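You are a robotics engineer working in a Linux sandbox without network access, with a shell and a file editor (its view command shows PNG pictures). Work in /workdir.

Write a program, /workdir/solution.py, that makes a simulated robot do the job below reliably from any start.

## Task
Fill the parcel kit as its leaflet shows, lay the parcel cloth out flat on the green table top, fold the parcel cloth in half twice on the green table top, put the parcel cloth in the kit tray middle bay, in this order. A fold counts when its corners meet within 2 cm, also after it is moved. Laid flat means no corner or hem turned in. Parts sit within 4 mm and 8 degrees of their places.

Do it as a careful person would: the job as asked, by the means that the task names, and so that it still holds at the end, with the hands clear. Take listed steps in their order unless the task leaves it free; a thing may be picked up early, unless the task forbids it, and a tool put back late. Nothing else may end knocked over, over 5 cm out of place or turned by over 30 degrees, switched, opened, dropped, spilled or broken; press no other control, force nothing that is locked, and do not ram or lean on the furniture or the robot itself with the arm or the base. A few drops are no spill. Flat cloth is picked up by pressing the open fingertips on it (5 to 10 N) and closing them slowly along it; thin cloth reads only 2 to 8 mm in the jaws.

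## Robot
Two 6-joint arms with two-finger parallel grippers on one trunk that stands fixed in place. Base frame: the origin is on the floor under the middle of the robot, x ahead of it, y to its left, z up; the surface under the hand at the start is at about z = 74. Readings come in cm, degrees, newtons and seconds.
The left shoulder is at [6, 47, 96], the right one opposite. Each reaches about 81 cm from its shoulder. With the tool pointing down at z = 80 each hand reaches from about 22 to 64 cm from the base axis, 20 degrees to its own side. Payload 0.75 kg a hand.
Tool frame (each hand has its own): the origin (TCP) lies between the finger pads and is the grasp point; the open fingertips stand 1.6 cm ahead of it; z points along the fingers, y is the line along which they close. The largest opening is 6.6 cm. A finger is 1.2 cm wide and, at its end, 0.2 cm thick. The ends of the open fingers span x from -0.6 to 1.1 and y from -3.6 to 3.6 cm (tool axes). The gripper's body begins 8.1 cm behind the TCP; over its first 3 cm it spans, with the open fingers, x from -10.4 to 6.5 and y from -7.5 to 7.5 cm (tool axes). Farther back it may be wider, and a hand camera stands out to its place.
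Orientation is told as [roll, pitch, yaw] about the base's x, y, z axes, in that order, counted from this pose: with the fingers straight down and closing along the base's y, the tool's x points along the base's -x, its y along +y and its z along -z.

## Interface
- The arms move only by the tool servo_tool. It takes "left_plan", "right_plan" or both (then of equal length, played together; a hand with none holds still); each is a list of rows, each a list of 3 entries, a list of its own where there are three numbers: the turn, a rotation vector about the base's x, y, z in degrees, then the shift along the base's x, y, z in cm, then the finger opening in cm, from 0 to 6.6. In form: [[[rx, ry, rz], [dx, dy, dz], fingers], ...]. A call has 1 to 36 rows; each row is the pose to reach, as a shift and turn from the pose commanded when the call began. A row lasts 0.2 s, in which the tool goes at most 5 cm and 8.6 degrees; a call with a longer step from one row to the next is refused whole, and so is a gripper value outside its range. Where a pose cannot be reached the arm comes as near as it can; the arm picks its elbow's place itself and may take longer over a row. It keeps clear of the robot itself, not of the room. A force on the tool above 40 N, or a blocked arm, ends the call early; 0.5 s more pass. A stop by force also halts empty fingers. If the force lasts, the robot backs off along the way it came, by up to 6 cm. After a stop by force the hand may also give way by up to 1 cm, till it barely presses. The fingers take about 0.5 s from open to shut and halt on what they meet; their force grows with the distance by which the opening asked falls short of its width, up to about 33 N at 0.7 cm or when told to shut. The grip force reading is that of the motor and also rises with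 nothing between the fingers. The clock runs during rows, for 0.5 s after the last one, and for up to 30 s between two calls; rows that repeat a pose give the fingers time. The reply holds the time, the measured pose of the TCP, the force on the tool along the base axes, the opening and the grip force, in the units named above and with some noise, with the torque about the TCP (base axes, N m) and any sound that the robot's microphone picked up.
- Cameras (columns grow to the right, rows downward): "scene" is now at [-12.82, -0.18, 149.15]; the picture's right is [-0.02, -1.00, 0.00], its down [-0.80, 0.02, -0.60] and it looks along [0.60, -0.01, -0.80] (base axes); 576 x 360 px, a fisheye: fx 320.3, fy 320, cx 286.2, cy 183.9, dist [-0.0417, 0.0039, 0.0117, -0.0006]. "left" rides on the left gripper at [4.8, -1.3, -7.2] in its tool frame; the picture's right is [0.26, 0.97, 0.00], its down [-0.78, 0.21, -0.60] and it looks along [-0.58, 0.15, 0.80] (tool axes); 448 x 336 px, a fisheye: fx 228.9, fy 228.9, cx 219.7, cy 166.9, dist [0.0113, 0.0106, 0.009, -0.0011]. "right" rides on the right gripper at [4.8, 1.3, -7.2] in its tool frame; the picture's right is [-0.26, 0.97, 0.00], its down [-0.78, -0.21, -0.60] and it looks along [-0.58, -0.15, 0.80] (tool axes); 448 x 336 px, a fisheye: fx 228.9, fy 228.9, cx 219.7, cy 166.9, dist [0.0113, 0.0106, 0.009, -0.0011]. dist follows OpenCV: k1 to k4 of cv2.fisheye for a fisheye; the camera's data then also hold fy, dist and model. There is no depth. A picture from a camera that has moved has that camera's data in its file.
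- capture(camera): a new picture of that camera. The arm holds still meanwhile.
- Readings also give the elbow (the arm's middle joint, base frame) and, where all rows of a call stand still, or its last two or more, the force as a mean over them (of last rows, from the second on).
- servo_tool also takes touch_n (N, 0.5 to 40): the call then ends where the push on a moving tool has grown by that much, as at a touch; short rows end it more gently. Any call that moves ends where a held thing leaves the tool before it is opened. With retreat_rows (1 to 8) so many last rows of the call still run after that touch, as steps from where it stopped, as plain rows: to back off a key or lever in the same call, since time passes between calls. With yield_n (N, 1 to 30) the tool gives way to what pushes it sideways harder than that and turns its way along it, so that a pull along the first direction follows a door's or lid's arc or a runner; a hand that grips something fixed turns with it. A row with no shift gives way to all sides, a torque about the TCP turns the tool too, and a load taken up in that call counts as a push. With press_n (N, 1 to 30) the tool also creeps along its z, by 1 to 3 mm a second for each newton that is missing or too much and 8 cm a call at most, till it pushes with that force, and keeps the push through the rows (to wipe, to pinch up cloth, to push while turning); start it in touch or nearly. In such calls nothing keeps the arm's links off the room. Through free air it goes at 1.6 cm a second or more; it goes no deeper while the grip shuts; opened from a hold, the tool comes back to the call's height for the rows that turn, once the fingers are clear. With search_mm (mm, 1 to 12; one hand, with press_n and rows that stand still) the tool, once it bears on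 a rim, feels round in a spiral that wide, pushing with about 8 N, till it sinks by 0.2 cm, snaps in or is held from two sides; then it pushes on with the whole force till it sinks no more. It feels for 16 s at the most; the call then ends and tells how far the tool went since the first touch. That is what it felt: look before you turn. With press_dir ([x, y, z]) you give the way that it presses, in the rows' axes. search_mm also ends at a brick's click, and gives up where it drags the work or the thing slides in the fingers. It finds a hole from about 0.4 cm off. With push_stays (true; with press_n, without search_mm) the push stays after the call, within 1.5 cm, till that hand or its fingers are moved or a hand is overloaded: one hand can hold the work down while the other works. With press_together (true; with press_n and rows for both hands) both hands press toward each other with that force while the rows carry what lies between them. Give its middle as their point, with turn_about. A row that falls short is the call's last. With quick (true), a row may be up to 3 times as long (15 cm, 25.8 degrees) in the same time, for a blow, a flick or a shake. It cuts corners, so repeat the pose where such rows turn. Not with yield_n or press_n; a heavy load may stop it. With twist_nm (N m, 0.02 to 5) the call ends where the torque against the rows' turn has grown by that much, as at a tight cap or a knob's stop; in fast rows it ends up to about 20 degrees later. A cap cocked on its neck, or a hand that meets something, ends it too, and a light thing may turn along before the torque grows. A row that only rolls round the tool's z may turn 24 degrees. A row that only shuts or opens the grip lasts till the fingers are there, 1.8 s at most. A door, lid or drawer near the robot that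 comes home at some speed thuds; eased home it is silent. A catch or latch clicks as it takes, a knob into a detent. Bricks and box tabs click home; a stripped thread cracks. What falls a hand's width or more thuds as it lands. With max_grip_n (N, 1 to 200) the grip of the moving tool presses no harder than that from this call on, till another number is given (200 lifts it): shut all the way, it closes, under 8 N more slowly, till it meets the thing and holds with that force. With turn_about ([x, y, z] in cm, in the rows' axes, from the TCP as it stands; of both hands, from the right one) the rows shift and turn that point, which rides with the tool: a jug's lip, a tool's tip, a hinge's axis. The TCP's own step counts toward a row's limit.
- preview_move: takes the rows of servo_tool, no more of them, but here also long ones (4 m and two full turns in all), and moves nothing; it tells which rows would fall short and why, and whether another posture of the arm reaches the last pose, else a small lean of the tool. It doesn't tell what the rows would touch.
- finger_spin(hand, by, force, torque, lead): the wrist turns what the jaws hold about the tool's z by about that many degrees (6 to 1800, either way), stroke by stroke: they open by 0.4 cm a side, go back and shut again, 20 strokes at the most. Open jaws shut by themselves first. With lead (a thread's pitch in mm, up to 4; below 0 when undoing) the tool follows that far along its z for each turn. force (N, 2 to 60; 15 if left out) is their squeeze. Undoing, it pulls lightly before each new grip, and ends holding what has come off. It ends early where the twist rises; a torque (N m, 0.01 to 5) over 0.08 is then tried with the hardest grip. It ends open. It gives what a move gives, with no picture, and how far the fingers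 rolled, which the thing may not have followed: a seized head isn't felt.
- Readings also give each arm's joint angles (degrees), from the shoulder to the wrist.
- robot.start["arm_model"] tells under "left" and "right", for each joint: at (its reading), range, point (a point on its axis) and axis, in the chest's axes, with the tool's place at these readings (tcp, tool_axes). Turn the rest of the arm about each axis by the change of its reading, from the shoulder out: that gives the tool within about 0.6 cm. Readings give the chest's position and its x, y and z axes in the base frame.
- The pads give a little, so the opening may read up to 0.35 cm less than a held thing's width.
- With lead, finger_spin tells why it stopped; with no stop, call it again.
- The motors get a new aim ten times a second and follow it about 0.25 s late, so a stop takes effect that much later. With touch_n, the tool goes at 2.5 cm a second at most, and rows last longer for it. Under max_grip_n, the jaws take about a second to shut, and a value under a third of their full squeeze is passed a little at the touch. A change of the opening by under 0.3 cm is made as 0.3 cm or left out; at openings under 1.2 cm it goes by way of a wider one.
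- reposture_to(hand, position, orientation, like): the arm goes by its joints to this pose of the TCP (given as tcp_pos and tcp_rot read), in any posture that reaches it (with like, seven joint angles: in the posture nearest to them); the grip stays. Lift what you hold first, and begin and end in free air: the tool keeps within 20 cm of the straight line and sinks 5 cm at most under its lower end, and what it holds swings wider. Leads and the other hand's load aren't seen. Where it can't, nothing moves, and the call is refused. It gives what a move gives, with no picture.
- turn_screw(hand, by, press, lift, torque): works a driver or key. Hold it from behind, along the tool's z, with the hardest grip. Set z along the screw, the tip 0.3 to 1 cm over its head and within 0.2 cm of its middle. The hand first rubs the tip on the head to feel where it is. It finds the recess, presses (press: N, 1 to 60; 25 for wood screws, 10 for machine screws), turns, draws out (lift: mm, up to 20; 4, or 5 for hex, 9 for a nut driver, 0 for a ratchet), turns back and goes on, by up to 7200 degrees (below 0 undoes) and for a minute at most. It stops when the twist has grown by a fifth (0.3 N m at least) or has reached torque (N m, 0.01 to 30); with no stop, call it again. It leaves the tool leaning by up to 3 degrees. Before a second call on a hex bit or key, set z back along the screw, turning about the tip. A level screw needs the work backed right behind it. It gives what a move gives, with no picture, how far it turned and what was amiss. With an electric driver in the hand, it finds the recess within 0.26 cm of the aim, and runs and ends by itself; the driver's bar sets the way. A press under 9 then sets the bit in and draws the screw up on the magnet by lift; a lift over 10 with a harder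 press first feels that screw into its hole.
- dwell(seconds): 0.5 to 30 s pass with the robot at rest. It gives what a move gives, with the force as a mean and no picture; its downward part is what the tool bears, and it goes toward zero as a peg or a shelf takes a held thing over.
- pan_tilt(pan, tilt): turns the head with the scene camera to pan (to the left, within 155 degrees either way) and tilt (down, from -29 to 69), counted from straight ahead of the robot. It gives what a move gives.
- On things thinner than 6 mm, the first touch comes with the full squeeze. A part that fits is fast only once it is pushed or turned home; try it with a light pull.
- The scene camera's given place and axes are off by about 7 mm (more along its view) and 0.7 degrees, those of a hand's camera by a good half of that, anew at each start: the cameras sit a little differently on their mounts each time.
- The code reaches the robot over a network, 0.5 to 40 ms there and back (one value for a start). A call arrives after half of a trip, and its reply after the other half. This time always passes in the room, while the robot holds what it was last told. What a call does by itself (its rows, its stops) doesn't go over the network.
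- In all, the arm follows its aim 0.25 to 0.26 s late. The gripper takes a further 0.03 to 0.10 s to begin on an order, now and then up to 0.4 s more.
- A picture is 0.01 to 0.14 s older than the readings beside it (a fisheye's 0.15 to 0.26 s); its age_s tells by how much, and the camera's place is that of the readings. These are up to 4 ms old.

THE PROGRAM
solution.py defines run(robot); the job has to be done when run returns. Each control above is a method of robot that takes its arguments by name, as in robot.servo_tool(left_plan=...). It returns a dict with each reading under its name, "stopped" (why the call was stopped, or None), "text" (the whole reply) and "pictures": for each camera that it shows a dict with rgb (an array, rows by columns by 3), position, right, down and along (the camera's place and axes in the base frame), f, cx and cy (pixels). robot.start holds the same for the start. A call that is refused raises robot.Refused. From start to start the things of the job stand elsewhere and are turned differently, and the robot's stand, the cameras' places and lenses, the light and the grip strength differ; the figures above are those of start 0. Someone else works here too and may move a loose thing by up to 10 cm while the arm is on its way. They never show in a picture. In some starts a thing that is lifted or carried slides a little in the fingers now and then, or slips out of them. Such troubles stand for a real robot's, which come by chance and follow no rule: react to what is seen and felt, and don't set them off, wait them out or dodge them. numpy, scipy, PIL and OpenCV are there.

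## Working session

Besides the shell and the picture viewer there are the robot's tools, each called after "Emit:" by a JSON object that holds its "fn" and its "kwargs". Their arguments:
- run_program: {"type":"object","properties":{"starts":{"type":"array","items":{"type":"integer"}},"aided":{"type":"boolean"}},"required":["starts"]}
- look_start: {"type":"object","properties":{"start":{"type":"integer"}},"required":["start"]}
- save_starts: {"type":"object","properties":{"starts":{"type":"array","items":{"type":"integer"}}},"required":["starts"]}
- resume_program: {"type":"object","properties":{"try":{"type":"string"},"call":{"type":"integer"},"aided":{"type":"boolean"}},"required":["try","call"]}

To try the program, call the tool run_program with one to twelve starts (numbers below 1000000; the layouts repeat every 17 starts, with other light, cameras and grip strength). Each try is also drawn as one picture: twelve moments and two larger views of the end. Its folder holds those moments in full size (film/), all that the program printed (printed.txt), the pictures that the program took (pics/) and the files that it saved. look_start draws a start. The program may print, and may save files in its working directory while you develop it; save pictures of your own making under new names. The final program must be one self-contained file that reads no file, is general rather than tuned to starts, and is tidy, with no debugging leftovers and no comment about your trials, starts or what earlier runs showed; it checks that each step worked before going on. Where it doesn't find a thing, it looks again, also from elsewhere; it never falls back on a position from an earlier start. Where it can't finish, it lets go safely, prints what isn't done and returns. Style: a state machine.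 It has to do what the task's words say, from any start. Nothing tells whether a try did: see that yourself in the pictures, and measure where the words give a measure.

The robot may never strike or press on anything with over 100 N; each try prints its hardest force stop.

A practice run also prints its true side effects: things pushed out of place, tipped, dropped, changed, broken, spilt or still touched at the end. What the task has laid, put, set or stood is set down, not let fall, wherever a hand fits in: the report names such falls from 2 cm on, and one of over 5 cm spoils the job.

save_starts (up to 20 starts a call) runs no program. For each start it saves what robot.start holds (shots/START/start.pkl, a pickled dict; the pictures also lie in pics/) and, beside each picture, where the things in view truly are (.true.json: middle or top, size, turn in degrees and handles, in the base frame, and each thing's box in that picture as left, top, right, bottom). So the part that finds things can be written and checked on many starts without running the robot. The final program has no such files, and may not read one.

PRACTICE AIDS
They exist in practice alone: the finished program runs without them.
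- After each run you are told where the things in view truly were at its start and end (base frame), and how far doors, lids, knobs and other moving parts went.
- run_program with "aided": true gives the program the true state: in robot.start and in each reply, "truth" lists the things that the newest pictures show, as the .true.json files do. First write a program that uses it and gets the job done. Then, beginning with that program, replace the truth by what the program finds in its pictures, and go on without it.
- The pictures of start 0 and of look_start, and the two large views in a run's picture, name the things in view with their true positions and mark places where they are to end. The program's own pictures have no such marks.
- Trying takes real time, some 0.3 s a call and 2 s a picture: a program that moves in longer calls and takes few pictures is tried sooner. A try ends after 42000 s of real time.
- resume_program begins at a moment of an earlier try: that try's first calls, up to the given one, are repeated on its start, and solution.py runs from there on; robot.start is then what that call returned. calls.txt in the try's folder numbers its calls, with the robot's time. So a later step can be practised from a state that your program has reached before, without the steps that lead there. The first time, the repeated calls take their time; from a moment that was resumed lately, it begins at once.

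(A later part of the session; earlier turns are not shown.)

```bash
cd /workdir; cat src/e_outline.py; cat dev/e15.py; cat dev/t85.py
```

```text
# ---------------------------------------------------------------- seeing the cloth

LONG, SHORT = 41.5, 29.1


class Curl(NamedTuple):
    """Where a part that is turned in belongs, the way inward from there, and how much cloth is missing along it."""

    tip: np.ndarray
    inward: np.ndarray
    missing: float


class Corner:
    """A tip of the cloth's outline, the heading into the cloth there, and how like a free corner it is."""

    def __init__(self, point, inward, score, index):
        self.point, self.inward, self.score, self.index = on_table(point), inward, score, index


class Outline:
    """What some views show of the cloth on the table, or of its part about a spot."""

    STEP = 0.2

    def __init__(self, views, front, spot=None, right=-48):
        low, high = ((0, right), (front + 60, 40)) if spot is None else (spot[:2] - 10, spot[:2] + 10)
        chart = self.chart = Chart((max(low[0], front + 0.3), low[1]), high, self.STEP)
        total, weights = 0, 1e-6
        for view in views:
            values, seen = chart.draw(view, view.covered(), TABLE + 0.15)
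            weight = seen * (view.lens[0] / norm(on_table(chart.xy) - view.eye)) ** 2 * (4 - 3 * values)
            total, weights = total + weight * values, weights + weight
        self.values, self.seen = np.float32(total / weights), np.uint8(weights > 1e-3)
        if low[0] < front + 0.3 and len(self.values) > 8:
            self.values[:7] = np.minimum(self.values[:7], cv2.dilate(self.values[7:8], np.ones((1, 9))))
        self.mask = largest(cv2.morphologyEx(np.uint8(self.values > 0.5), cv2.MORPH_OPEN, np.ones((3, 3))), 3)
        self.area = self.mask.sum() * self.STEP ** 2
        if self.area < (25 if spot is None else 5):
            raise Retry("the cloth is not in view")
        cells = cv2.findContours(np.uint8(self.mask), cv2.RETR_EXTERNAL, cv2.CHAIN_APPROX_NONE)[0][0][:, 0, ::-1]
        rim = chart.place(np.vstack([cells, cells[:1]]))
        arcs = np.r_[0, np.cumsum(norm(np.diff(rim, axis=0)))]
        rim = np.stack([np.interp(np.arange(0, arcs[-1], self.STEP), arcs, column) for column in rim.T], -1)
        self.rim = sum(np.roll(rim, k, 0) for k in (-1, 0, 1)) / 3
        self.sure = self.at(cv2.erode(self.seen, np.ones((5, 5)), borderValue=0), self.rim) > 0
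        self.middle = on_table(chart.xy[self.mask].mean(0))

    def at(self, image, points):
        return sample(image, self.chart.cell(points)[..., ::-1])

    def corners(self):
        """The tips of the outline, the likeliest corners first."""
        rim, count = self.rim, len(self.rim)
        sides, bows, straights, gaps = [], [], [], []
        for sense in (1, -1):
            arcs = rim[(np.arange(count)[:, None] + sense * np.arange(4, 50)) % count]
            side = unit(arcs[:, 12:17].mean(1) - arcs[:, :3].mean(1))
            across = side[:, ::-1] * (1, -1)
            offsets = np.abs(((arcs - arcs[:, :3].mean(1)[:, None]) * across[:, None]).sum(-1))
            sides.append(side)
            bows.append(offsets[:, :18].max(1))
            straights.append(np.cumprod(offsets < 0.3 + 0.015 * np.arange(46), 1).mean(1))
            gaps.append(((rim - arcs[:, :3].mean(1)) * across).sum(-1))
        angles = np.degrees(np.arccos(np.clip((sides[0] * sides[1]).sum(-1), -1, 1)))
        inward = unit(sides[0] + sides[1])
        scores = (np.exp(-0.5 * ((angles - 88) / 16) ** 2) / (1 + (np.hypot(*bows) / 0.45) ** 2)
                  / (1 + (np.hypot(*gaps) / 0.35) ** 2) * (0.3 + 0.7 * np.sqrt(straights[0] * straights[1])))
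        scores = np.maximum(scores * (0.12 + 0.88 * self.sure), 0.04 * (1 - angles / 160))
        scores *= self.at(np.uint8(self.mask), rim + 1.5 * inward) > 0
        corners = []
        while scores.max() > 0.005:
            k = scores.argmax()
            corners.append(Corner(rim[k] - 0.15 * inward[k], heading(inward[k]), scores[k], k))
            scores[norm(rim - rim[k]) < 3] = 0
        return corners

    def frame(self):
        """The four places along the rim, anticlockwise from the start of a long hem, that best suit the cloth's corners.

        Gives what speaks against them, their indices and their scores as corners.
        """
        scores = np.zeros(len(self.rim))
        for corner in self.corners():
            scores[corner.index] = corner.score
        indices = np.flatnonzero((scores > 0) | (np.arange(len(scores)) % 15 == 0))
        arcs = (indices - indices[:, None]) % len(self.rim) * self.STEP
        chords = norm(self.rim[indices] - self.rim[indices, None])
        long, short = (np.maximum(arcs - hem - over, 0) / 1.5 + np.maximum(hem - 2.5 - arcs, 0) / pleats
                       + 2 * np.maximum(chords - hem - 1.5, 0) - 0.8 * np.log(scores[indices] + 0.03)
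                       for hem, over, pleats in ((LONG, 2, 4), (SHORT, 0.5, 12)))
        halves = np.where((0 < arcs[..., None]) & (arcs[..., None] < arcs[:, None]), long[..., None] + short, np.inf)
        costs = halves.min(1) + halves.min(1).T
        a, c = np.unravel_index(costs.argmin(), costs.shape)
        four = indices[[a, halves[a, :, c].argmin(), c, halves[c, :, a].argmin()]]
        return costs.min(), four, scores[four]

    def depths(self):
        """How far inside the outline each cell of the chart lies."""
        return cv2.distanceTransform(np.pad(np.uint8(self.mask), 1), cv2.DIST_L2, 5)[1:-1, 1:-1] * self.STEP

    def foothold(self, index, inset):
        """The point nearest to a place on the rim that lies so far inside the outline."""
        depths = self.depths()
        points = self.chart.xy[depths >= min(inset + self.STEP / 2, depths.max())]
        return on_table(points[norm(points - self.rim[index % len(self.rim)]).argmin()])

    def border(self, a, b, shares, reach):
        """How far the border lies to the right of the line from a to b, at these shares of it; nan where unseen."""
        steps = np.linspace(-reach, reach, 81)
        points = (a + shares[:, None] * (b - a))[:, None] + steps[:, None] * np.cross(unit(b - a), Z)
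        values = self.at(self.values, points)
        inside = np.minimum.accumulate(np.maximum.accumulate(values[:, ::-1], 1)[:, ::-1], 1)
        known = (self.at(self.seen, points) > 0).all(1) & (inside[:, 0] > 0.9) & (inside[:, -1] < 0.1)
        return np.where(known, reach * (2 * inside.mean(1) - 1), np.nan)

    def between(self, a, b):
        """The share of the rim that lies between two points on it, the shorter way round."""
        share = abs(norm(self.rim - a[:2]).argmin() - norm(self.rim - b[:2]).argmin()) / len(self.rim)
        return min(share, 1 - share)

    def quad(self):
        """The corners, anticlockwise, at which the outline's four straight sides meet."""
        corners = on_table(cv2.boxPoints(cv2.minAreaRect(np.float32(self.rim))))
        corners = corners[np.argsort(heading(corners - corners.mean(0)))]
        shares = np.linspace(0.12, 0.88, 30)
        for reach in (2.0, 0.8):
            lines = []
            for a, b in zip(corners, np.roll(corners, -1, 0)):
                ends = straight(shares, self.border(a, b, shares, reach))
                a, b = np.array([a, b]) + np.nan_to_num(ends)[:, None] * np.cross(unit(b - a), Z)
                lines.append(np.cross([*a[:2], 1], [*b[:2], 1]))
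            meets = np.cross(np.roll(lines, 1, 0), lines)
            corners = on_table(meets[:, :2] / meets[:, 2:])
        return corners

    def chamfers(self, quad):
        """How much is missing of each of these corners, along its diagonal."""
        return ((on_table(self.rim)[:, None] - quad) * bisectors(quad)).sum(-1).min(0)

    def bluntness(self, quad, size):
        """The chamfers, made larger beside a side that is short, as it is where a corner is rolled under."""
        short = np.clip(-excess(quad, size), 0, 1.3)
        return self.chamfers(quad) * (1 + 0.6 * np.maximum(short, np.roll(short, 1)))

    def fault(self, size, over, under, bow, blunt=np.inf):
        """What keeps the outline from being a rectangle of this size, within these margins; None if nothing."""
        quad, rim = self.quad(), self.rim[self.sure]
        misses = excess(quad, size)
        depths = np.array([cv2.pointPolygonTest(np.float32(quad[:, :2]), point, True) for point in rim.tolist()])
        clear = (norm(rim[:, None] - quad[:, :2]) > np.clip(2 * self.chamfers(quad), 4, 12)).all(1)
        log('shape', norm(np.roll(quad, -1, 0) - quad), 'area', self.area / np.prod(size), 'depths', depths.min(initial=0), depths[clear].max(initial=0), 'chamfers', self.chamfers(quad), 'sure', self.sure.mean())  # DBG
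        if not -under <= misses.min() <= misses.max() <= over:
            return f"a side is {np.abs(misses).max():.1f} cm off its length"
        if max(-depths.min(initial=0), depths[clear].max(initial=0)) > bow:
            return "a side is not straight"
        return "a corner is turned in" if self.bluntness(quad, size).max() > blunt else None


def excess(quad, size):
    """How much longer its sides are than those of a rectangle of this size."""
    sides = norm(np.roll(quad, -1, 0) - quad)
    return sides - np.tile(sorted(size, reverse=bool(sides[0] > sides[1])), 2)


def bisectors(quad):
    """The directions that lead inward from its corners."""
    return unit(unit(np.roll(quad, 1, 0) - quad) + unit(np.roll(quad, -1, 0) - quad))


def straight(shares, values):
    """The values at shares 0 and 1 of a straight line through the known values, outliers left aside."""
    known = np.isfinite(values)
    if known.sum() < 4:
        return np.full(2, np.nan)
    factors, values = np.stack([1 - shares, shares], -1)[known], values[known]
    ends = np.full(2, np.median(values))
    for scale in (0.6, 0.3, 0.2, 0.2):
        weights = 1 / (1 + ((values - factors @ ends) / scale) ** 2)
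        ends = np.linalg.solve(factors.T * weights @ factors + 0.02 * np.array([[1, -1], [-1, 1]]), factors.T @ (weights * values))
    return ends

# ---- dev: full aided run with variants
import os, time, traceback, json
def bias(job):
    A, B = [], []
    for t in job.finder.parts:
        c = [np.array(u['centre']) for u in dbg.STATE.get('truth') or [] if u['name'] == t.shape.name]
        if t.T is not None and c:
            c = min(c, key=lambda p: norm(p - t.middle))
            if norm(c - t.middle) < 2.5: A.append(c[:2]); B.append(t.middle[:2])
    if len(A) > 3:
        A, B = np.array(A), np.array(B); a, b = A - A.mean(0), B - B.mean(0)
        ang = np.degrees(np.arctan2((a[:, 0] * b[:, 1] - a[:, 1] * b[:, 0]).sum(), (a * b).sum()))
        R = turn(2, ang); dbg.BIAS[0] = pose(np.r_[B.mean(0), 0] - R @ np.r_[A.mean(0), 0], R); log('BIAS', len(A), ang, B.mean(0) - A.mean(0))
def ticket():
    "a number that no other start of this run has drawn"
    d = '/workdir/dev/tickets/' + os.path.basename(os.getcwd())[:3]; os.makedirs(d, exist_ok=True)
    for k in range(99):
        try: os.close(os.open(f'{d}/{k}', os.O_CREAT | os.O_EXCL)); return k
        except FileExistsError: pass

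def variant(k):
    return {}
def survey(job):
    n = job.survey(); bias(job); return n
CAP = 80
def run(robot):
    job, T0 = Job(robot), time.time()
    V = variant(ticket()); dbg.V.update({'quick': 1, 'keep': 1, 'go on': 1, 'trace': 1, 'veto': 0} | V); log('XP VARIANT', V)
    def wrap_state(name, f):
        def g(job):
            late = (time.time() - T0) / 60 - CAP
            if late > 0 and name not in ('finish', 'check', 'stow', 'square') or name in ('spread', 'turn over') and late > -12 or name in ('pull', 'roll out', 'wipe') and late > -3:
                log('TIME UP'); dbg.status('end'); return 'done'
            try:
                n = f(job); log('did', name, 'min', (time.time() - T0) / 60)
                return n
            except Retry:
                if name == 'check': log('XP failed', traceback.format_exc()[-200:]); return 'finish'
                raise
            except Exception as e:
                log('EXCEPTION', traceback.format_exc()); raise Retry('EXCEPTION ' + repr(e)[:80])
        return g
    Job.STATES = {k: wrap_state(k, f) for k, f in (Job.STATES | {'survey': survey}).items()}
    Job.PATIENCE = {'kit': 14, 'cloth': 46}; job.run(); log('REAL MIN', (time.time() - T0) / 60, 'cpu', time.process_time())
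# cures on the kinematic stand-in, driven by the state machine itself
exec(open('/workdir/dev/t22.py').read().split('for s in eval')[0])
def cut(F,ds):
    P=[]
    for k,d in enumerate(ds): P+=[F[k]+1.41*d*unit(F[k-1]-F[k]),F[k]+1.41*d*unit(F[k-3]-F[k])] if d else [F[k]]
    return np.array(P)
def both(job,*keys):
    a=step(job,'inspect'); n=a.split('>')[1].rsplit(' ',2)[0]; print(' ',a,step(job,n) if n!='fold' else '',*[got(k,f) for k,f in keys],flush=True); L.clear()
pw=('pull way',lambda a:(a[1],a[2],a[4])); cw=('curl',lambda a:a[1:]); ww=('wipe way',lambda a:(a[1:5],a[6] is not None and tilts([a[6]]))); w=('wipe',lambda a:a[2] is not None)
for s in eval(sys.argv[1]):
    job=fake.make(G,s); R=job.rig.robot; c=job.cloth; print('==',s,'front',job.finder.front,'board %.1f wall %.1f'%(c.board,c.wall),'place',c.place[:2],flush=True)
    c.hands.stretch=lambda p:36.8
    F=rect(c.place,SHORT*X,LONG*Y); c.remedies=['draw out']+['pull']*3; c.areas=[.5,.8,.9,.95]
    R.poly=cut(F,(2.2,0,0,0)); c.expect(c.place,X*SHORT,Y*LONG); both(job,pw,cw)
    R.poly=cut(F,(0,0,1.5,0)); both(job,pw,cw)
    R.poly=cut(F,(1.6,0,0,0)); both(job,('lay',lambda a:a[1:8]))
    m=on_table(c.expected.min(0)+c.expected.max(0))*(.5,.5,1); print('  middle',m,c.tail)
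    R.poly=cut(rect(m-1.5*X,(SHORT-3)*X,LONG*Y),(1.5,1.5,0,2.2)); both(job,ww,w)
    R.poly=cut(rect(m,SHORT*X,LONG*Y),(0,3.5,0,2.2)); both(job,ww,w)
    R.poly=cut(rect(m,SHORT*X,LONG*Y),(0,0,0,2.2)); both(job,ww,w)
    R.poly=cut(rect(m,SHORT*X,LONG*Y),(0,0,0,1.0)); both(job,pw)
    R.poly=F; both(job); print(c.remedies)
```

```bash
cd /workdir; cat src/h_cloth.py
```

```text
# ---------------------------------------------------------------- laying out, folding and stowing the cloth

class Cloth:
    """Spreads the cloth by its corners, folds it twice, and lays it in the tray.

    It is folded from far to near, then from right to left, so its four corners end at the near left.
    """

    SIZES = ((SHORT, LONG), (LONG, SHORT / 2), (LONG / 2, SHORT / 2 + 1))
    CURES = ("wipe", "turn over", "wipe", "wipe")
    DUTIES = ("the cloth is not laid flat", "its first fold is not made", "its second fold is not made",
              "it is not in the middle bay")

    def __init__(self, rig, finder):
        self.rig, self.finder = rig, finder
        self.hands = Hands(rig, finder.cloth)
        self.outline = self.expected = self.tail = self.hem = self.pinched = self.closed = None
        self.spans, self.remedies, self.areas = [], [], []
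        self.rounds = self.cures = self.lacking = self.diagonal = self.folds = self.slides = self.stage = 0
        self.face, self.slanted = 1, False

    @property
    def board(self):
        """Where the leaflet begins, behind the place for the cloth."""
        return apply(self.finder.leaflet.T, [[0, -LEAFLET.WIDTH / 2, 0], [0, 8, 0]])[:, 0].min()

    @property
    def wall(self):
        """Where the tray begins, to the right of the place for the cloth."""
        return apply(self.finder.tray.T, TRAY.pieces()[0])[:, 1].max()

    @property
    def place(self):
        """Where the middle of the flat cloth is to lie."""
        front = self.finder.front
        near = np.clip(front + 0.45 * (self.board - front - SHORT), front + 0.4, max(23, front + 3))
        return on_table((near + SHORT / 2, max(9.3, self.wall + 26)))

    @property
    def margins(self):
        """How long, short, bowed and blunt the flat cloth may seem; once it is turned over, its hems stand up a little."""
        leeway, late = np.clip((len(self.remedies) - np.array((4, 14))) / 8, 0, 1)
        over, bow, blunt = (1.3, 1.2, 1.0) if self.face > 0 else (1.8, 1.8, 1.7)
        return over, 1.3 + 0.7 * leeway, bow + 0.4 * leeway, blunt + 0.6 * late

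    # ------------------------------------------------------------ looking

    def picture(self, arm=None):
        view = self.rig.picture(arm)
        for thing in (self.finder.leaflet, self.finder.tray):
            for piece in thing.shape.pieces():
                view.hide(apply(thing.T, piece), 2)
        dbg.view(self, view)  # DBG
        return view

    def seen(self, *views):
        return Outline(views, self.finder.front, right=min(-48, self.finder.tray.T[1, 3] - 14))

    def expect(self, middle, one, other):
        """Notes a rectangle as the place where the cloth should now be."""
        shares = mesh(*[np.linspace(-0.54, 0.54, 7)] * 2)
        points = (middle + shares[np.abs(shares).max(1) > 0.5] @ (one, other))[:, :2]
        self.expected = np.maximum(points, (self.finder.front + 0.8, -np.inf))

    def look(self):
        """Looks at the cloth from both sides, and again wherever its border was hidden."""
        rig, finder = self.rig, self.finder
        points, self.expected = self.expected, None
        for arm in rig.arms:
            arm.grip = OPEN
        if points is None:
            rig.park(*rig.arms)
            finder.overview()
            points = self.seen(self.picture()).rim[::10]
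        middle, views = points.mean(0), []
        wanted = {arm: points[np.sign(arm.shoulder[1]) * (points - middle)[:, 1] > -3] for arm in rig.arms}
        for distance in (36, 30, 38):
            goals = {arm: rig.viewpoint(arm, on_table((own.min(0) + own.max(0)) / 2), distance,
                                        pitches=(-15, -30, -45, 0), points=on_table(own)) for arm, own in wanted.items()}
            goals = {arm: T for arm, T in goals.items() if T is not None}
            crowded = len(goals) == 2 and apart(*(arm.balls(T, OPEN) for arm, T in goals.items())) < 4
            for group in [{arm: T} for arm, T in goals.items()] if crowded else [goals]:
                rig.go_all(({rig.other(arm): rig.other(arm).park for arm in group} if crowded else {}) | group)
                views += [self.picture(arm) for arm in group]
            scene = self.picture()
            self.outline = self.seen(scene, *views)
            hidden = self.outline.rim[~self.outline.sure]
            if len(hidden) < 12:
                break
            hidden = hidden[norm(hidden - hidden[len(hidden) // 2]) < 15]
            wanted = {min(rig.arms, key=lambda arm: norm(arm.shoulder[:2] - hidden.mean(0))): hidden}
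        finder.cloth.shape, finder.cloth.T = Heap(self.outline.chart, self.outline.mask), np.eye(4)
        dbg.outline(self, [scene] + views)  # DBG

    def approach(self, grabs, poses):
        """Brings the hands over their pinches, makes sure that the cloth still lies as it did, and gives their views."""
        self.hands.hover(grabs, poses)
        views = {arm: self.picture(arm) for arm in grabs}
        points, depths = on_table(self.outline.chart.xy[self.outline.mask], 0.15), self.outline.depths()[self.outline.mask]
        gone = Outline.STEP ** 2 * max((view.sees(points) & (depths > 0.3 + 0.055 * norm(points - view.eye))
                                        & (sample(view.covered(), view.pixel(points)) < 0.2)).sum() for view in views.values())
        log('gone', gone)  # DBG
        if gone > 10:
            raise Retry("the cloth has been moved")
        return views

    def locate(self, ear, reach, views):
        """Moves an ear's tip to where the first view that shows them has its outermost edges meet, if that is within reach."""
        for view in views:
            try:
                now = Outline([view], self.finder.front, ear.tip)
            except Retry:
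                continue
            rim = (on_table(now.rim) - ear.tip) @ ear.axes.T
            near = rim[now.sure & (norm(rim - rim[rim.sum(1).argmin()]) < 4.5)]
            if len(near) > 20 and np.ptp(near, axis=0).min() > 1.5:
                tip = np.percentile(near, 10, axis=0)
                log('locate', view.arm and view.arm.name, ear.tip[:2], tip, len(near), norm(near - tip).min(), (ear.tip + tip @ ear.axes)[:2])  # DBG
                if norm(tip) < reach and norm(near - tip).min() < 1.8:
                    ear.tip = ear.tip + tip @ ear.axes
                    return tip @ ear.axes
        log('locate: not found', ear.tip[:2])  # DBG
        return np.zeros(3)

    def inspect(self):
        """Tells the step that the cloth is ready for."""
        self.look()
        margins = (self.margins, (2.4, 3.5, 2.5), (2.6, 3.5, 2.5))
        fault = self.outline.fault(self.SIZES[self.folds], *margins[self.folds])
        fault = dbg.verdict(self, fault)  # DBG
        if not fault:
            self.stage = self.folds + 1
            return ("fold" if self.slanted else "slant", "fold over", "stow")[self.folds]
        print(f"the cloth is not {'folded well' if self.folds else 'flat'} yet: {fault}")
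        self.folds = self.slides = self.stage = 0
        self.slanted = False
        self.remedies.append(self.remedy())
        return self.remedies[-1]

    def remedy(self):
        """The next step towards a flat cloth: it is pulled, or wiped, for as long as that gains something.

        What stays turned in is wiped out; where that fails it lies underneath, and the cloth is turned over.
        """
        self.areas.append(self.outline.area / LONG / SHORT)
        if not self.remedies:
            return "draw out"
        last, flaps = self.remedies[-1], self.flaps()
        row = len(list(itertools.takewhile(lambda step: step == last, self.remedies[::-1])))
        pulls, lacked, self.lacking = row * (last == "pull"), self.lacking, sum(flap.missing for flap in flaps)
        log('flaps', [(f.tip[:2], f.missing) for f in flaps])  # DBG
        if flaps and (last == "turn over" or last == "wipe" and row < 4 and self.lacking < lacked - 0.5):
            return "wipe"
        if flaps and pulls >= (2 if self.cures else 4):
            self.cures += 1
            return self.CURES[(self.cures - 1) % len(self.CURES)]
        gaining = pulls < 4 or pulls < 7 and self.areas[-1] > max(self.areas[-4:-2], default=0) + 0.02
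        log('frame', self.outline.frame(), self.areas[-1])  # DBG
        return "pull" if gaining and self.areas[-1] > 0.45 and self.outline.frame()[0] < 10 else "spread"

    # ------------------------------------------------------------ spreading

    def draw_out(self):
        """Drags the heap's near lobes apart and towards the robot, which bares the corners that lie in them."""
        hands, points = self.hands, self.outline.chart.xy[self.outline.mask]
        for kind, near, aside in itertools.product((Grab, Touch), (max(29, self.finder.front + 9), 34), (0, -4)):
            ends = on_table((near, max(5 + aside, self.wall + 24))) + np.outer((1, -1), 17 * Y)
            grabs = {}
            for arm, outward, end in zip(self.rig.arms, (150, -127), ends):
                reach = points @ turn(2, outward)[:2, 0]
                start = on_table(points[reach > reach.max() - 3].mean(0))
                way = start + np.array([(0, 0, 0), (0.15, 0.35, 0), (0.35, 0.7, 0), (0.65, 0.92, 0), (1, 1, 0)]) * (end - start)
                grabs[arm] = kind.skid(way, heading(way - arm.shoulder) + 90, 1.8, 30)
            cost, plan = hands.plan(grabs)
            log('draw way', [g.point[:2] for g in grabs.values()], ends[:, :2].tolist(), cost)  # DBG
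            if plan:
                self.approach(grabs, plan[0])
                hands.drag(plan, 7)
                self.expect(ends.mean(0) + 11 * X, 28 * X, 38 * Y)
                return "inspect"
        return "spread"

    def taut(self, indices, scores, middle, axes, inset):
        """The ways of two fingertips that stand so far inside opposite corners, and draw them to their places."""
        outline, starts, ends = self.outline, [], []
        for k in (self.diagonal, self.diagonal + 2):
            signs, corner = np.array(((-1, -1), (1, -1), (1, 1), (-1, 1))[k]), outline.rim[indices[k]]
            back = inset + 1.2 * (scores[k] < 0.2)
            starts.append(outline.foothold(indices[k] + (-1) ** k * int(back / outline.STEP), inset))
            back = np.sqrt(max(norm(starts[-1][:2] - corner) ** 2 - inset ** 2, inset ** 2))
            ends.append(middle + signs * (np.array((LONG, SHORT)) * 0.518 - (back, inset)) @ axes)
        shares, (first, last) = np.linspace(0, 1, 4), ((a - b) / 2 for a, b in (starts, ends))
        halves = (turn(2, shares * wrap(heading(last) - heading(first))) @ unit(first)
                  * np.linspace(norm(first), norm(last), 4)[:, None])
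        middles = np.linspace(np.mean(starts, 0), np.mean(ends, 0), 4)
        return sorted((middles + halves, middles - halves), key=lambda way: -way[:, 1].sum())

    def tauten(self, diagonal):
        """Presses the fingertips on two opposite corners and draws them apart; tells whether the hands could.

        That is along the given diagonal, or else along the shorter one.
        """
        hands, (_, indices, scores) = self.hands, self.outline.frame()
        tips = on_table(self.outline.rim[indices])
        yaw = heading((-1, 1, 1, -1) @ tips)
        axes = turn(2, yaw + np.clip(wrap(90 - yaw, 180), -40, 40)).T[:2]
        self.diagonal = norm(tips[:2] - tips[2:]).argmin() if diagonal is None else diagonal
        for inset, aside in itertools.product((1.6, 2.6, 3.6), (0, -2.5, 2.5)):
            ways = dict(zip(self.rig.arms, self.taut(indices, scores, self.place + aside * Y, axes, inset)))
            grabs = {arm: Touch.skid(way, np.full(4, heading(way.mean(0) - arm.shoulder) + 90), 0, 15)
                     for arm, way in ways.items()}
            cost, plan = hands.plan(grabs)
            log('pull way', self.diagonal, inset, aside, [way[[0, -1], :2].tolist() for way in ways.values()], cost, plan and [list(plan[k].values()) for k in (0, -1)])  # DBG
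            if plan:
                self.approach(grabs, plan[0])
                hands.drag(plan, 6)
                dbg.status('pulled')  # DBG
                self.tail, self.slanted = None, self.diagonal == 0
                self.expect(self.place + aside * Y, LONG * axes[0], SHORT * axes[1])
                return True
        return False

    def pull(self):
        """Draws the diagonals taut by turns."""
        if self.tauten({"draw out": 0, "pull": 1 - self.diagonal}.get(self.remedies[-2])):
            return "inspect"
        self.remedies.append("spread")
        return "spread"

    def slant(self):
        """Draws the flat cloth's first diagonal taut once more: that slants it by as much as the second fold takes back."""
        self.tauten(0)
        self.slanted = True
        return "inspect"

    def flaps(self):
        """What is turned in of a nearly flat cloth: parts of the hem by which it was turned over, or else its blunt corners."""
        outline, size, quad = self.outline, self.SIZES[0], self.outline.quad()
        if outline.fault(size, 2.2, 3 if self.hem is None else 5.5, 3.2):
            return []
        flaps = []
        if self.hem is not None:
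            a, b = quad[np.argsort(quad @ self.hem)[:2]]
            along = unit(b - a)
            outward = unit(self.hem - (self.hem @ along) * along)
            for foot in a + np.outer((0.08, 0.92, 0.5), b - a):
                rim = on_table(outline.rim) - foot
                flaps.append(Flap(foot + SHORT * outward, -outward, SHORT - (rim @ outward)[abs(rim @ along) < 1].max(initial=0)))
        corners = map(Flap, quad, bisectors(quad), outline.chamfers(quad))
        return ([flap for flap in flaps if 1.6 < flap.missing < 7]
                or list(itertools.compress(corners, outline.bluntness(quad, size) > self.margins[3])))

    def wipe(self):
        """Wipes outward over what lies turned in on the top side, stroke by stroke from behind its tip."""
        hands, quad = self.hands, self.outline.quad()
        for count, (tip, inward, missing) in enumerate(self.flaps()):
            depths = np.linspace(2.6 * missing + 1.5, 5.5, max(1, int(0.74 * missing + 0.7)))
            for off, arm in itertools.product((0, 20, -20, 40, -40), sorted(self.rig.arms, key=lambda arm: norm(arm.shoulder - tip))):
                along = turn(2, off) @ inward
                shoves = [Shove(Ear(tip + depth * inward + PLY * Z, along, np.cross(along, Z)), (-OPEN, 0), OPEN, -0.27)
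                          for depth in depths]
                cost, plan = hands.plan({arm: shoves[0]})
                log('wipe way', arm.name, off, tip[:2], missing, cost, plan and plan[0][arm], depths)  # DBG
                if plan:
                    (hands.hover if count else self.approach)({arm: shoves[0]}, plan[0])
                    dbg.quick(self, 'before wipe')  # DBG
                    hands.wipe(arm, shoves)
                    dbg.quick(self, 'ear wiped', arm)  # DBG
< truncated lines 269-402 >
...able((33, 3 - 8 * arm.sign), 44)] * shake), end + 6 * Z, end]
            grab.spins = np.zeros(len(grab.stops))
            options.append((hands.ease(arm, grab) / 3 - 3 * unit(corner.point - middle) @ lead - corner.score, arm, grab))
        for _, arm, grab in sorted(options, key=lambda entry: entry[0])[:6]:
            plan = hands.plan({arm: grab})[1]
            if plan:
                log('fetch', arm.name, grab.point, grab.stops[-1])  # DBG
                self.approach({arm: grab}, plan[0])
                hands.take({arm: grab}, plan[0])
                self.finder.cloth.T = self.tail = None
                hands.carry(plan[1:], 2.5)
                hands.release([arm])
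                return "inspect"
        raise Retry("no hand reaches the cloth")

    def put_down(self):
        """After a mishap: lowers what the hands still hold onto the middle of the table, and frees them."""
        rig, hands = self.rig, self.hands
        arms, self.expected = hands.holding, None
        for arm in rig.arms:
            if arm not in arms:
                rig.fingers({arm: max(arm.width, 3.0)})
                rig.rise(arm)
        if len(arms) == 1:
            rig.park(rig.other(arms[0]))
        tips = np.array([apply(arm.tcp, PAD) for arm in arms])
        if arms and (tips[:, 2].max() > TABLE + 4 or tips[:, 1].max() < self.wall):
            middle, height = tips.mean(0), tips[:, 2].max() - TABLE
            offsets = (tips - middle) * (1, 1, 0)
            offsets *= 15 / max(15, norm(offsets[0]))
            lifts = [on_table(middle, 36), on_table((38, 2), 36)] * int(middle[1] < self.wall + 5)
            for x, y in ((29, 6), (33, 9), (27, 0), (36, 3)):
                way = np.array((lifts or [on_table((42, y), min(height, 36))])
                               + [on_table((x + 7, y), min(height, 36) / 2 + 1), on_table((x, y), 1)])
                plan = hands.onward({arm: way + offset for arm, offset in zip(arms, offsets)})
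                if plan:
                    hands.carry(plan)
                    break
            self.tail = None
        if arms:
            hands.release(arms)

    # ------------------------------------------------------------ folding

    def crease_grabs(self, ends, way, lift):
        """The grabs that lift the cloth by the crease between its ends, and take the crease's middle along a way."""
        ends = ends + np.outer((0.3, -0.35) if self.face > 0 else (0, 0.15), np.cross(unit(ends[0] - ends[1]), Z))
        across, grabs = unit(ends[0] - ends[1]), {}
        swivel, half = wrap(90 - heading(across)), norm(ends[0] - ends[1]) / 2 - 2.6
        for arm, sense in zip(self.rig.arms, (1, -1)):
            grab = grabs[arm] = Grab(ends.mean(0) + sense * half * across, heading(across) + 90, 4.5)
            middle = ends.mean(0) + lift * Z
            grab.stops = np.vstack([middle + sense * half * across, (middle + way[0]) / 2 + sense * half * turn(2, swivel / 2) @ across,
                                    way + sense * half * Y])
            grab.spins, grab.force = swivel * np.r_[0, 0.5, np.ones(len(way))], 6.5
        return grabs

    def fold(self):
        """Pinches the cloth at both ends of the crease, lifts it so that it hangs double, and lays it down trailing."""
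        hands, quad, hang = self.hands, self.outline.quad(), SHORT / 2 - 2.2
        middles = (quad + np.roll(quad, -1, 0)) / 2
        ends = max((middles[::2], middles[1::2]), key=lambda ends: norm(ends[0] - ends[1]))
        for x, y in itertools.product((0, 1.5, -1.5), (13.5, 11.5)):
            tips = on_table((max(29.5, self.finder.front + 6.5) + x, y))
            grabs = self.crease_grabs(ends[np.argsort(-ends[:, 1])], grazing(tips, hang, tips[0] - 20.5), hang + 5.5)
            cost, plan = hands.plan(grabs)
            log('fold way', ends[:, :2].round(1).tolist(), tips[:2], cost)  # DBG
            if plan:
                break
        else:
            print("the hands do not reach the crease")
            self.remedies.append("pull" if self.remedies[-2:] != ["pull"] * 2 else "spread")
            return self.remedies[-1]
        self.approach(grabs, plan[0])
        dbg.status('before fold')  # DBG
        hands.take(grabs, plan[0])
        dbg.quick(self, 'f-taken')  # DBG
        self.finder.cloth.T = self.tail = None
        hands.carry(plan[1:4], 2.0)
        self.rig.call("dwell", seconds=0.5)
        dbg.quick(self, 'f-hanging')  # DBG
        hands.carry(plan[4:6], 1.5)
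        dbg.quick(self, 'f-grazed')  # DBG
        hands.carry(plan[6:], 1.5)
        dbg.quick(self, 'f-landed')  # DBG
        hands.loosen(grabs, 3.0, 0.1 * Z, 2.5 * (X + Z))
        dbg.quick(self, 'f-released')  # DBG
        self.expect(tips + SHORT / 4 * X, SHORT / 2 * X, LONG * Y)
        self.folds = 1
        return "inspect"

    def fold_over(self):
        """Lifts the strip's right end with both hands, draws its left end near, and turns the one over onto the other."""
        rig, hands, quad = self.rig, self.hands, self.outline.quad()
        start, end = (row[np.argsort(row[:, 0])] for row in np.split(quad[np.argsort(quad[:, 1])], 2))
        along = unit(end[1] - start[1])
        across = np.cross(along, Z)
        ears = {rig.left: Ear(start[0], along, across), rig.right: Ear(start[1], along, -across)}
        grabs = {rig.left: Shove(ears[rig.left], (-0.6, 2.2), 4.4, 2 * PLY, (0.29, OPEN)),
                 rig.right: Shove(ears[rig.right], (-0.6, 1.4), 4.4, 2 * PLY)}
        arc = np.array([(-22.5, 22), (-18.5, 19), (-9, 13), (-3, 5.5), (0, 1.5)]) @ (along, Z)
        for y in max(5, self.wall + 24.5) + np.array([0, 1.5, -1.5]):
            move = (y - start[0, 1] - 3.8) * along
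            way = np.vstack([3 * along + 6 * Z, move + arc])
            for grab in grabs.values():
                grab.stops, grab.spins = grab.point + grab.draw + way, np.zeros(len(way))
            cost, plan = hands.plan(grabs)
            log('fold over way', start[:, :2].round(1).tolist(), y, cost, plan and list(plan[0].values()))  # DBG
            if plan:
                break
        else:
            print("the hands do not reach the end of the folded cloth")
            self.folds = 0
            return "spread"
        views = self.approach(grabs, plan[0])
        poses = {arm: shifted(T, self.locate(ears[arm], 2.5, [views[arm]])) for arm, T in plan[0].items()}
        dbg.quick(self, 'before')  # DBG
        hands.take(grabs, poses)
        dbg.quick(self, 'taken', rig.left)  # DBG
        self.finder.cloth.T = None
        pads = {arm: on_table(apply(arm.tcp, PAD)) for arm in grabs}
        tail = Ear(start[0] + move + 6 * along, -along, across)
        length = np.clip((pads[rig.left] - ears[rig.left].tip) @ along, 3.2, 3.9)

        def onto_tail(stops):
            shift = tail.tip - ears[rig.left].tip + 0.15 * across - 2 * length * along
            return hands.onward({arm: pad + shift + stops for arm, pad in pads.items()})

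        hands.carry(hands.onward({arm: pad + way[:2] for arm, pad in pads.items()}) or plan[1:3], 2.2)
        self.locate(tail, 7, (self.picture(arm) for arm in (None, rig.left)))
        dbg.quick(self, 'drawn', None, tail.tip); log('ear', length, pads[rig.left] - ears[rig.left].tip)  # DBG
        hands.carry(onto_tail(arc[1:-1] + 0.3 * along) or plan[3:-1], 2.2)
        self.locate(tail, 4, [self.picture(rig.left)])
        dbg.quick(self, 'aim', None, tail.tip)  # DBG
        hands.carry(onto_tail(np.outer((3, 1.5), Z)) or plan[-1:], 1.0)
        self.expect(tail.tip - LONG / 4 * along + SHORT / 4 * across, LONG / 2 * along, SHORT / 2 * across)
        self.folds, self.closed = 2, -along
        hands.loosen(grabs, 2.4, 1.2 * along, along + 3 * Z)
        dbg.quick(self, 'folded', rig.left)  # DBG
        rig.slide(rig.right, shifted(rig.right.tcp, 4 * Z - 14 * Y))
        hands.wipe(rig.left, [Shove(Ear(tail.tip + 4 * PLY * Z, -along, across), (-0.35, margin), OPEN, -0.23)
                              for margin in (norm(start[1] - start[0]) - 1.9, 1.9)])
        dbg.quick(self, 'wiped')  # DBG
        return "inspect"

    # ------------------------------------------------------------ stowing

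    def packet(self):
        """The packet's corners, the middle of its closed edge, and the direction in which that edge faces."""
        quad = self.outline.quad()
        middles = (quad + np.roll(quad, -1, 0)) / 2
        k = (unit(middles - quad.mean(0)) @ self.closed).argmax()
        self.closed = unit(middles[k] - middles[k - 2])
        return quad, middles[k], self.closed

    def bay(self):
        """The middle of the tray on the table, and the direction along its bays towards the robot."""
        T = self.finder.tray.T
        return on_table(pos(T)), -np.sign(T[0, 0]) * T[:3, 0]

    def lane(self, quad, goal, swivel):
        """The places of the packet's middle, and its turns, on a smooth way to the goal between tray and leaflet."""
        tray, leaflet, middle = self.finder.tray, self.finder.leaflet, quad.mean(0)
        rim = np.vstack(np.linspace(quad, np.roll(quad, 1, 0), 9)) - middle
        gate = (apply(tray.T, TRAY.half) + apply(leaflet.T, -LEAFLET.WIDTH / 2 * Y)) / 2
        marks = np.array([middle, *[gate, on_table((goal[0], self.wall))] * int(middle[1] > self.wall), goal])
        arcs = np.r_[0, np.cumsum(norm(np.diff(marks[:, :2], axis=0)))]
        shares = np.linspace(0, 1, 3 + 2 * int(arcs[-1] / 8))
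        way = np.array([*(np.interp(shares * arcs[-1], arcs, marks[:, k]) for k in (0, 1)), swivel * shares]).T

        def misfit(inner):
            way[1:-1] = inner.reshape(-1, 3)
            swept, steps = apply(pose(on_table(way, 1), turn(2, way[:, 2])), rim), np.diff(way, axis=0) * (1, 1, 0.2)
            gaps = np.minimum(box_distance(apply(inv(tray.T), swept)[..., :2], TRAY.half[:2]), leaflet.distance(swept))
            return np.r_[0.4 * steps.ravel(), np.diff(steps, axis=0).ravel(), np.maximum(3.5 - gaps, 0).ravel()]

        misfit(least_squares(misfit, way[1:-1].flatten(), max_nfev=30).x)
        gap = 3.5 - misfit(way[1:-1].copy())[6 * len(way) - 9:].max()  # DBG
        dbg.V['gap'] = gap  # DBG
        return on_table(way[::2]), way[::2, 2]

    def slide(self):
        """Slides the packet round the tray to behind its far wall, turning its closed edge towards the middle bay."""
        hands, arm = self.hands, self.rig.right
        (quad, edge, closed), (centre, inward) = self.packet(), self.bay()
        middle, swivel = quad.mean(0), wrap(heading(inward) - heading(closed))
        goal = centre - (16.4 + norm(edge - middle)) * inward
        way, spins = self.lane(quad, goal, swivel)
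        grab = Grab.skid(way + turn(2, spins) @ (2.2 * np.cross(Z, closed)), heading(closed) + 90 + spins, 6.0)
        cost, plan = hands.plan({arm: grab})
        log('slide way', middle[:2], swivel, 'gap', dbg.V['gap'], np.c_[way[:, :2], spins].round(0).tolist(), cost)  # DBG
        if not plan:
            raise Retry("the right hand cannot slide the packet")
        self.approach({arm: grab}, plan[0])
        dbg.quick(self, 'before slide')  # DBG
        hands.drag(plan, 7)
        dbg.quick(self, 'slid')  # DBG
        self.closed, self.slides = inward, self.slides + 1
        self.expect(goal, LONG / 2 * inward, SHORT / 2 * np.cross(Z, inward))
        return "inspect"

    def stow(self):
        """Pinches the packet's closed edge, and tows it over the far wall into the middle bay."""
        rig, hands, finder, arm = self.rig, self.hands, self.finder, self.rig.right
        finder.follow(finder.tray, rig.picture())
        (quad, edge, closed), (centre, inward) = self.packet(), self.bay()
        side, swivel = np.cross(Z, inward), wrap(heading(inward) - heading(closed))
        beyond, aside = (centre - edge) @ inward, (quad.mean(0) - centre) @ side
        log('packet', beyond, aside, swivel)  # DBG
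        if abs(beyond - 17.4) > 2.2 + self.slides / 4 or max(abs(aside), abs(swivel) / 7) > 1 + self.slides / 2:
            return "slide"
        grab = Shove(Ear(edge, -closed, np.cross(Z, closed)), (-0.9, 0), 5.0, 2.8 * PLY)
        grab.rises = ((0.55, 0.8), (0.6, 1.3))
        grab.rises = ((0.55, 0.8), (dbg.V.get('pin', 0.6), 1.3))  # DBG
        way = np.array([(-16.4, 9.5), (-12.4, 12.7), (-6.4, 13.5), (-1.4, 11), (2.3, 7.5), (5.4, 4), (7.3, 1.7)]) @ (inward, Z)
        grab.stops = np.vstack([grab.point + grab.draw + 1.5 * inward + 6 * Z, centre + way])
        grab.spins = swivel * np.r_[0, np.ones(len(way))]
        cost, plan = hands.plan({arm: grab})
        log('stow way', edge[:2], cost, plan and [plan[0][arm], plan[-1][arm]])  # DBG
        if not plan:
            raise Retry("the right hand cannot tow the packet into the tray")
        self.approach({arm: grab}, plan[0])
        dbg.quick(self, 's-before')  # DBG
        hands.take({arm: grab}, plan[0])
        dbg.quick(self, 's-taken', arm)  # DBG
        finder.cloth.T = None
        hands.carry(plan[1:], 1.5)
        dbg.quick(self, 's-landed', arm)  # DBG
        hands.loosen([arm], 3.0, 1.2 * inward + 0.3 * Z, 3.5 * Z)
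        dbg.quick(self, 's-opened')  # DBG
        return "square"

    def square(self):
        """Nudges the packet's hems against the bay's far wall."""
        hands, arm, (centre, inward) = self.hands, self.rig.right, self.bay()
        way = np.linspace((-4.6, 3), (-7.5, 3), 3) @ (inward, np.cross(inward, Z))
        grab = Grab.skid(centre + (3 + TRAY.FLOOR + 4 * PLY) * Z + way, np.full(len(way), heading(inward)), 1.5, 15)
        plan = hands.onward({arm: [grab, *grab.stops]})
        log('jog', plan and [p[arm] for p in plan], 'far wall', centre - 12.3 * inward)  # DBG
        if plan:
            self.rig.glide({arm: [shifted(plan[0][arm], 3.5 * Z)]}, 1.5, openings={arm: grab.opening})
            hands.drag(plan, 6)
            dbg.quick(self, 'b-jogged', arm)  # DBG
        return "check"

    def check(self):
        """Looks whether the packet lies in the middle bay, inside its walls."""
        rig, tray = self.rig, self.finder.tray
        floor = apply(tray.T, mesh(np.linspace(-7, 7, 15), np.linspace(-5, 5, 11), [TRAY.FLOOR + 1]))
        walls = apply(tray.T, TRAY.lines[np.abs(TRAY.lines[:, 1]) < 10, :3])
        rig.right.grip = OPEN
        goal = rig.viewpoint(rig.right, pos(tray.T), 28, pitches=(-30, -15, -45, 0), points=walls)
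        if goal is not None:
            rig.go(rig.right, goal)
        view = rig.picture(rig.right)
        filled, covered = ((sample(view.share("cloth", "white", "tinted"), view.pixel(points)) > 0.5)[view.sees(points)]
                           for points in (floor, walls))
        log('check', filled.sum(), len(filled), covered.sum(), len(covered)); dbg.view(self, view, 'check'); dbg.quick(self, 'stowed')  # DBG
        if filled.sum() < 0.4 * len(filled) + 1:
            raise Retry("the packet is not in the middle bay")
        self.stage = len(self.DUTIES)
        return "finish"
```

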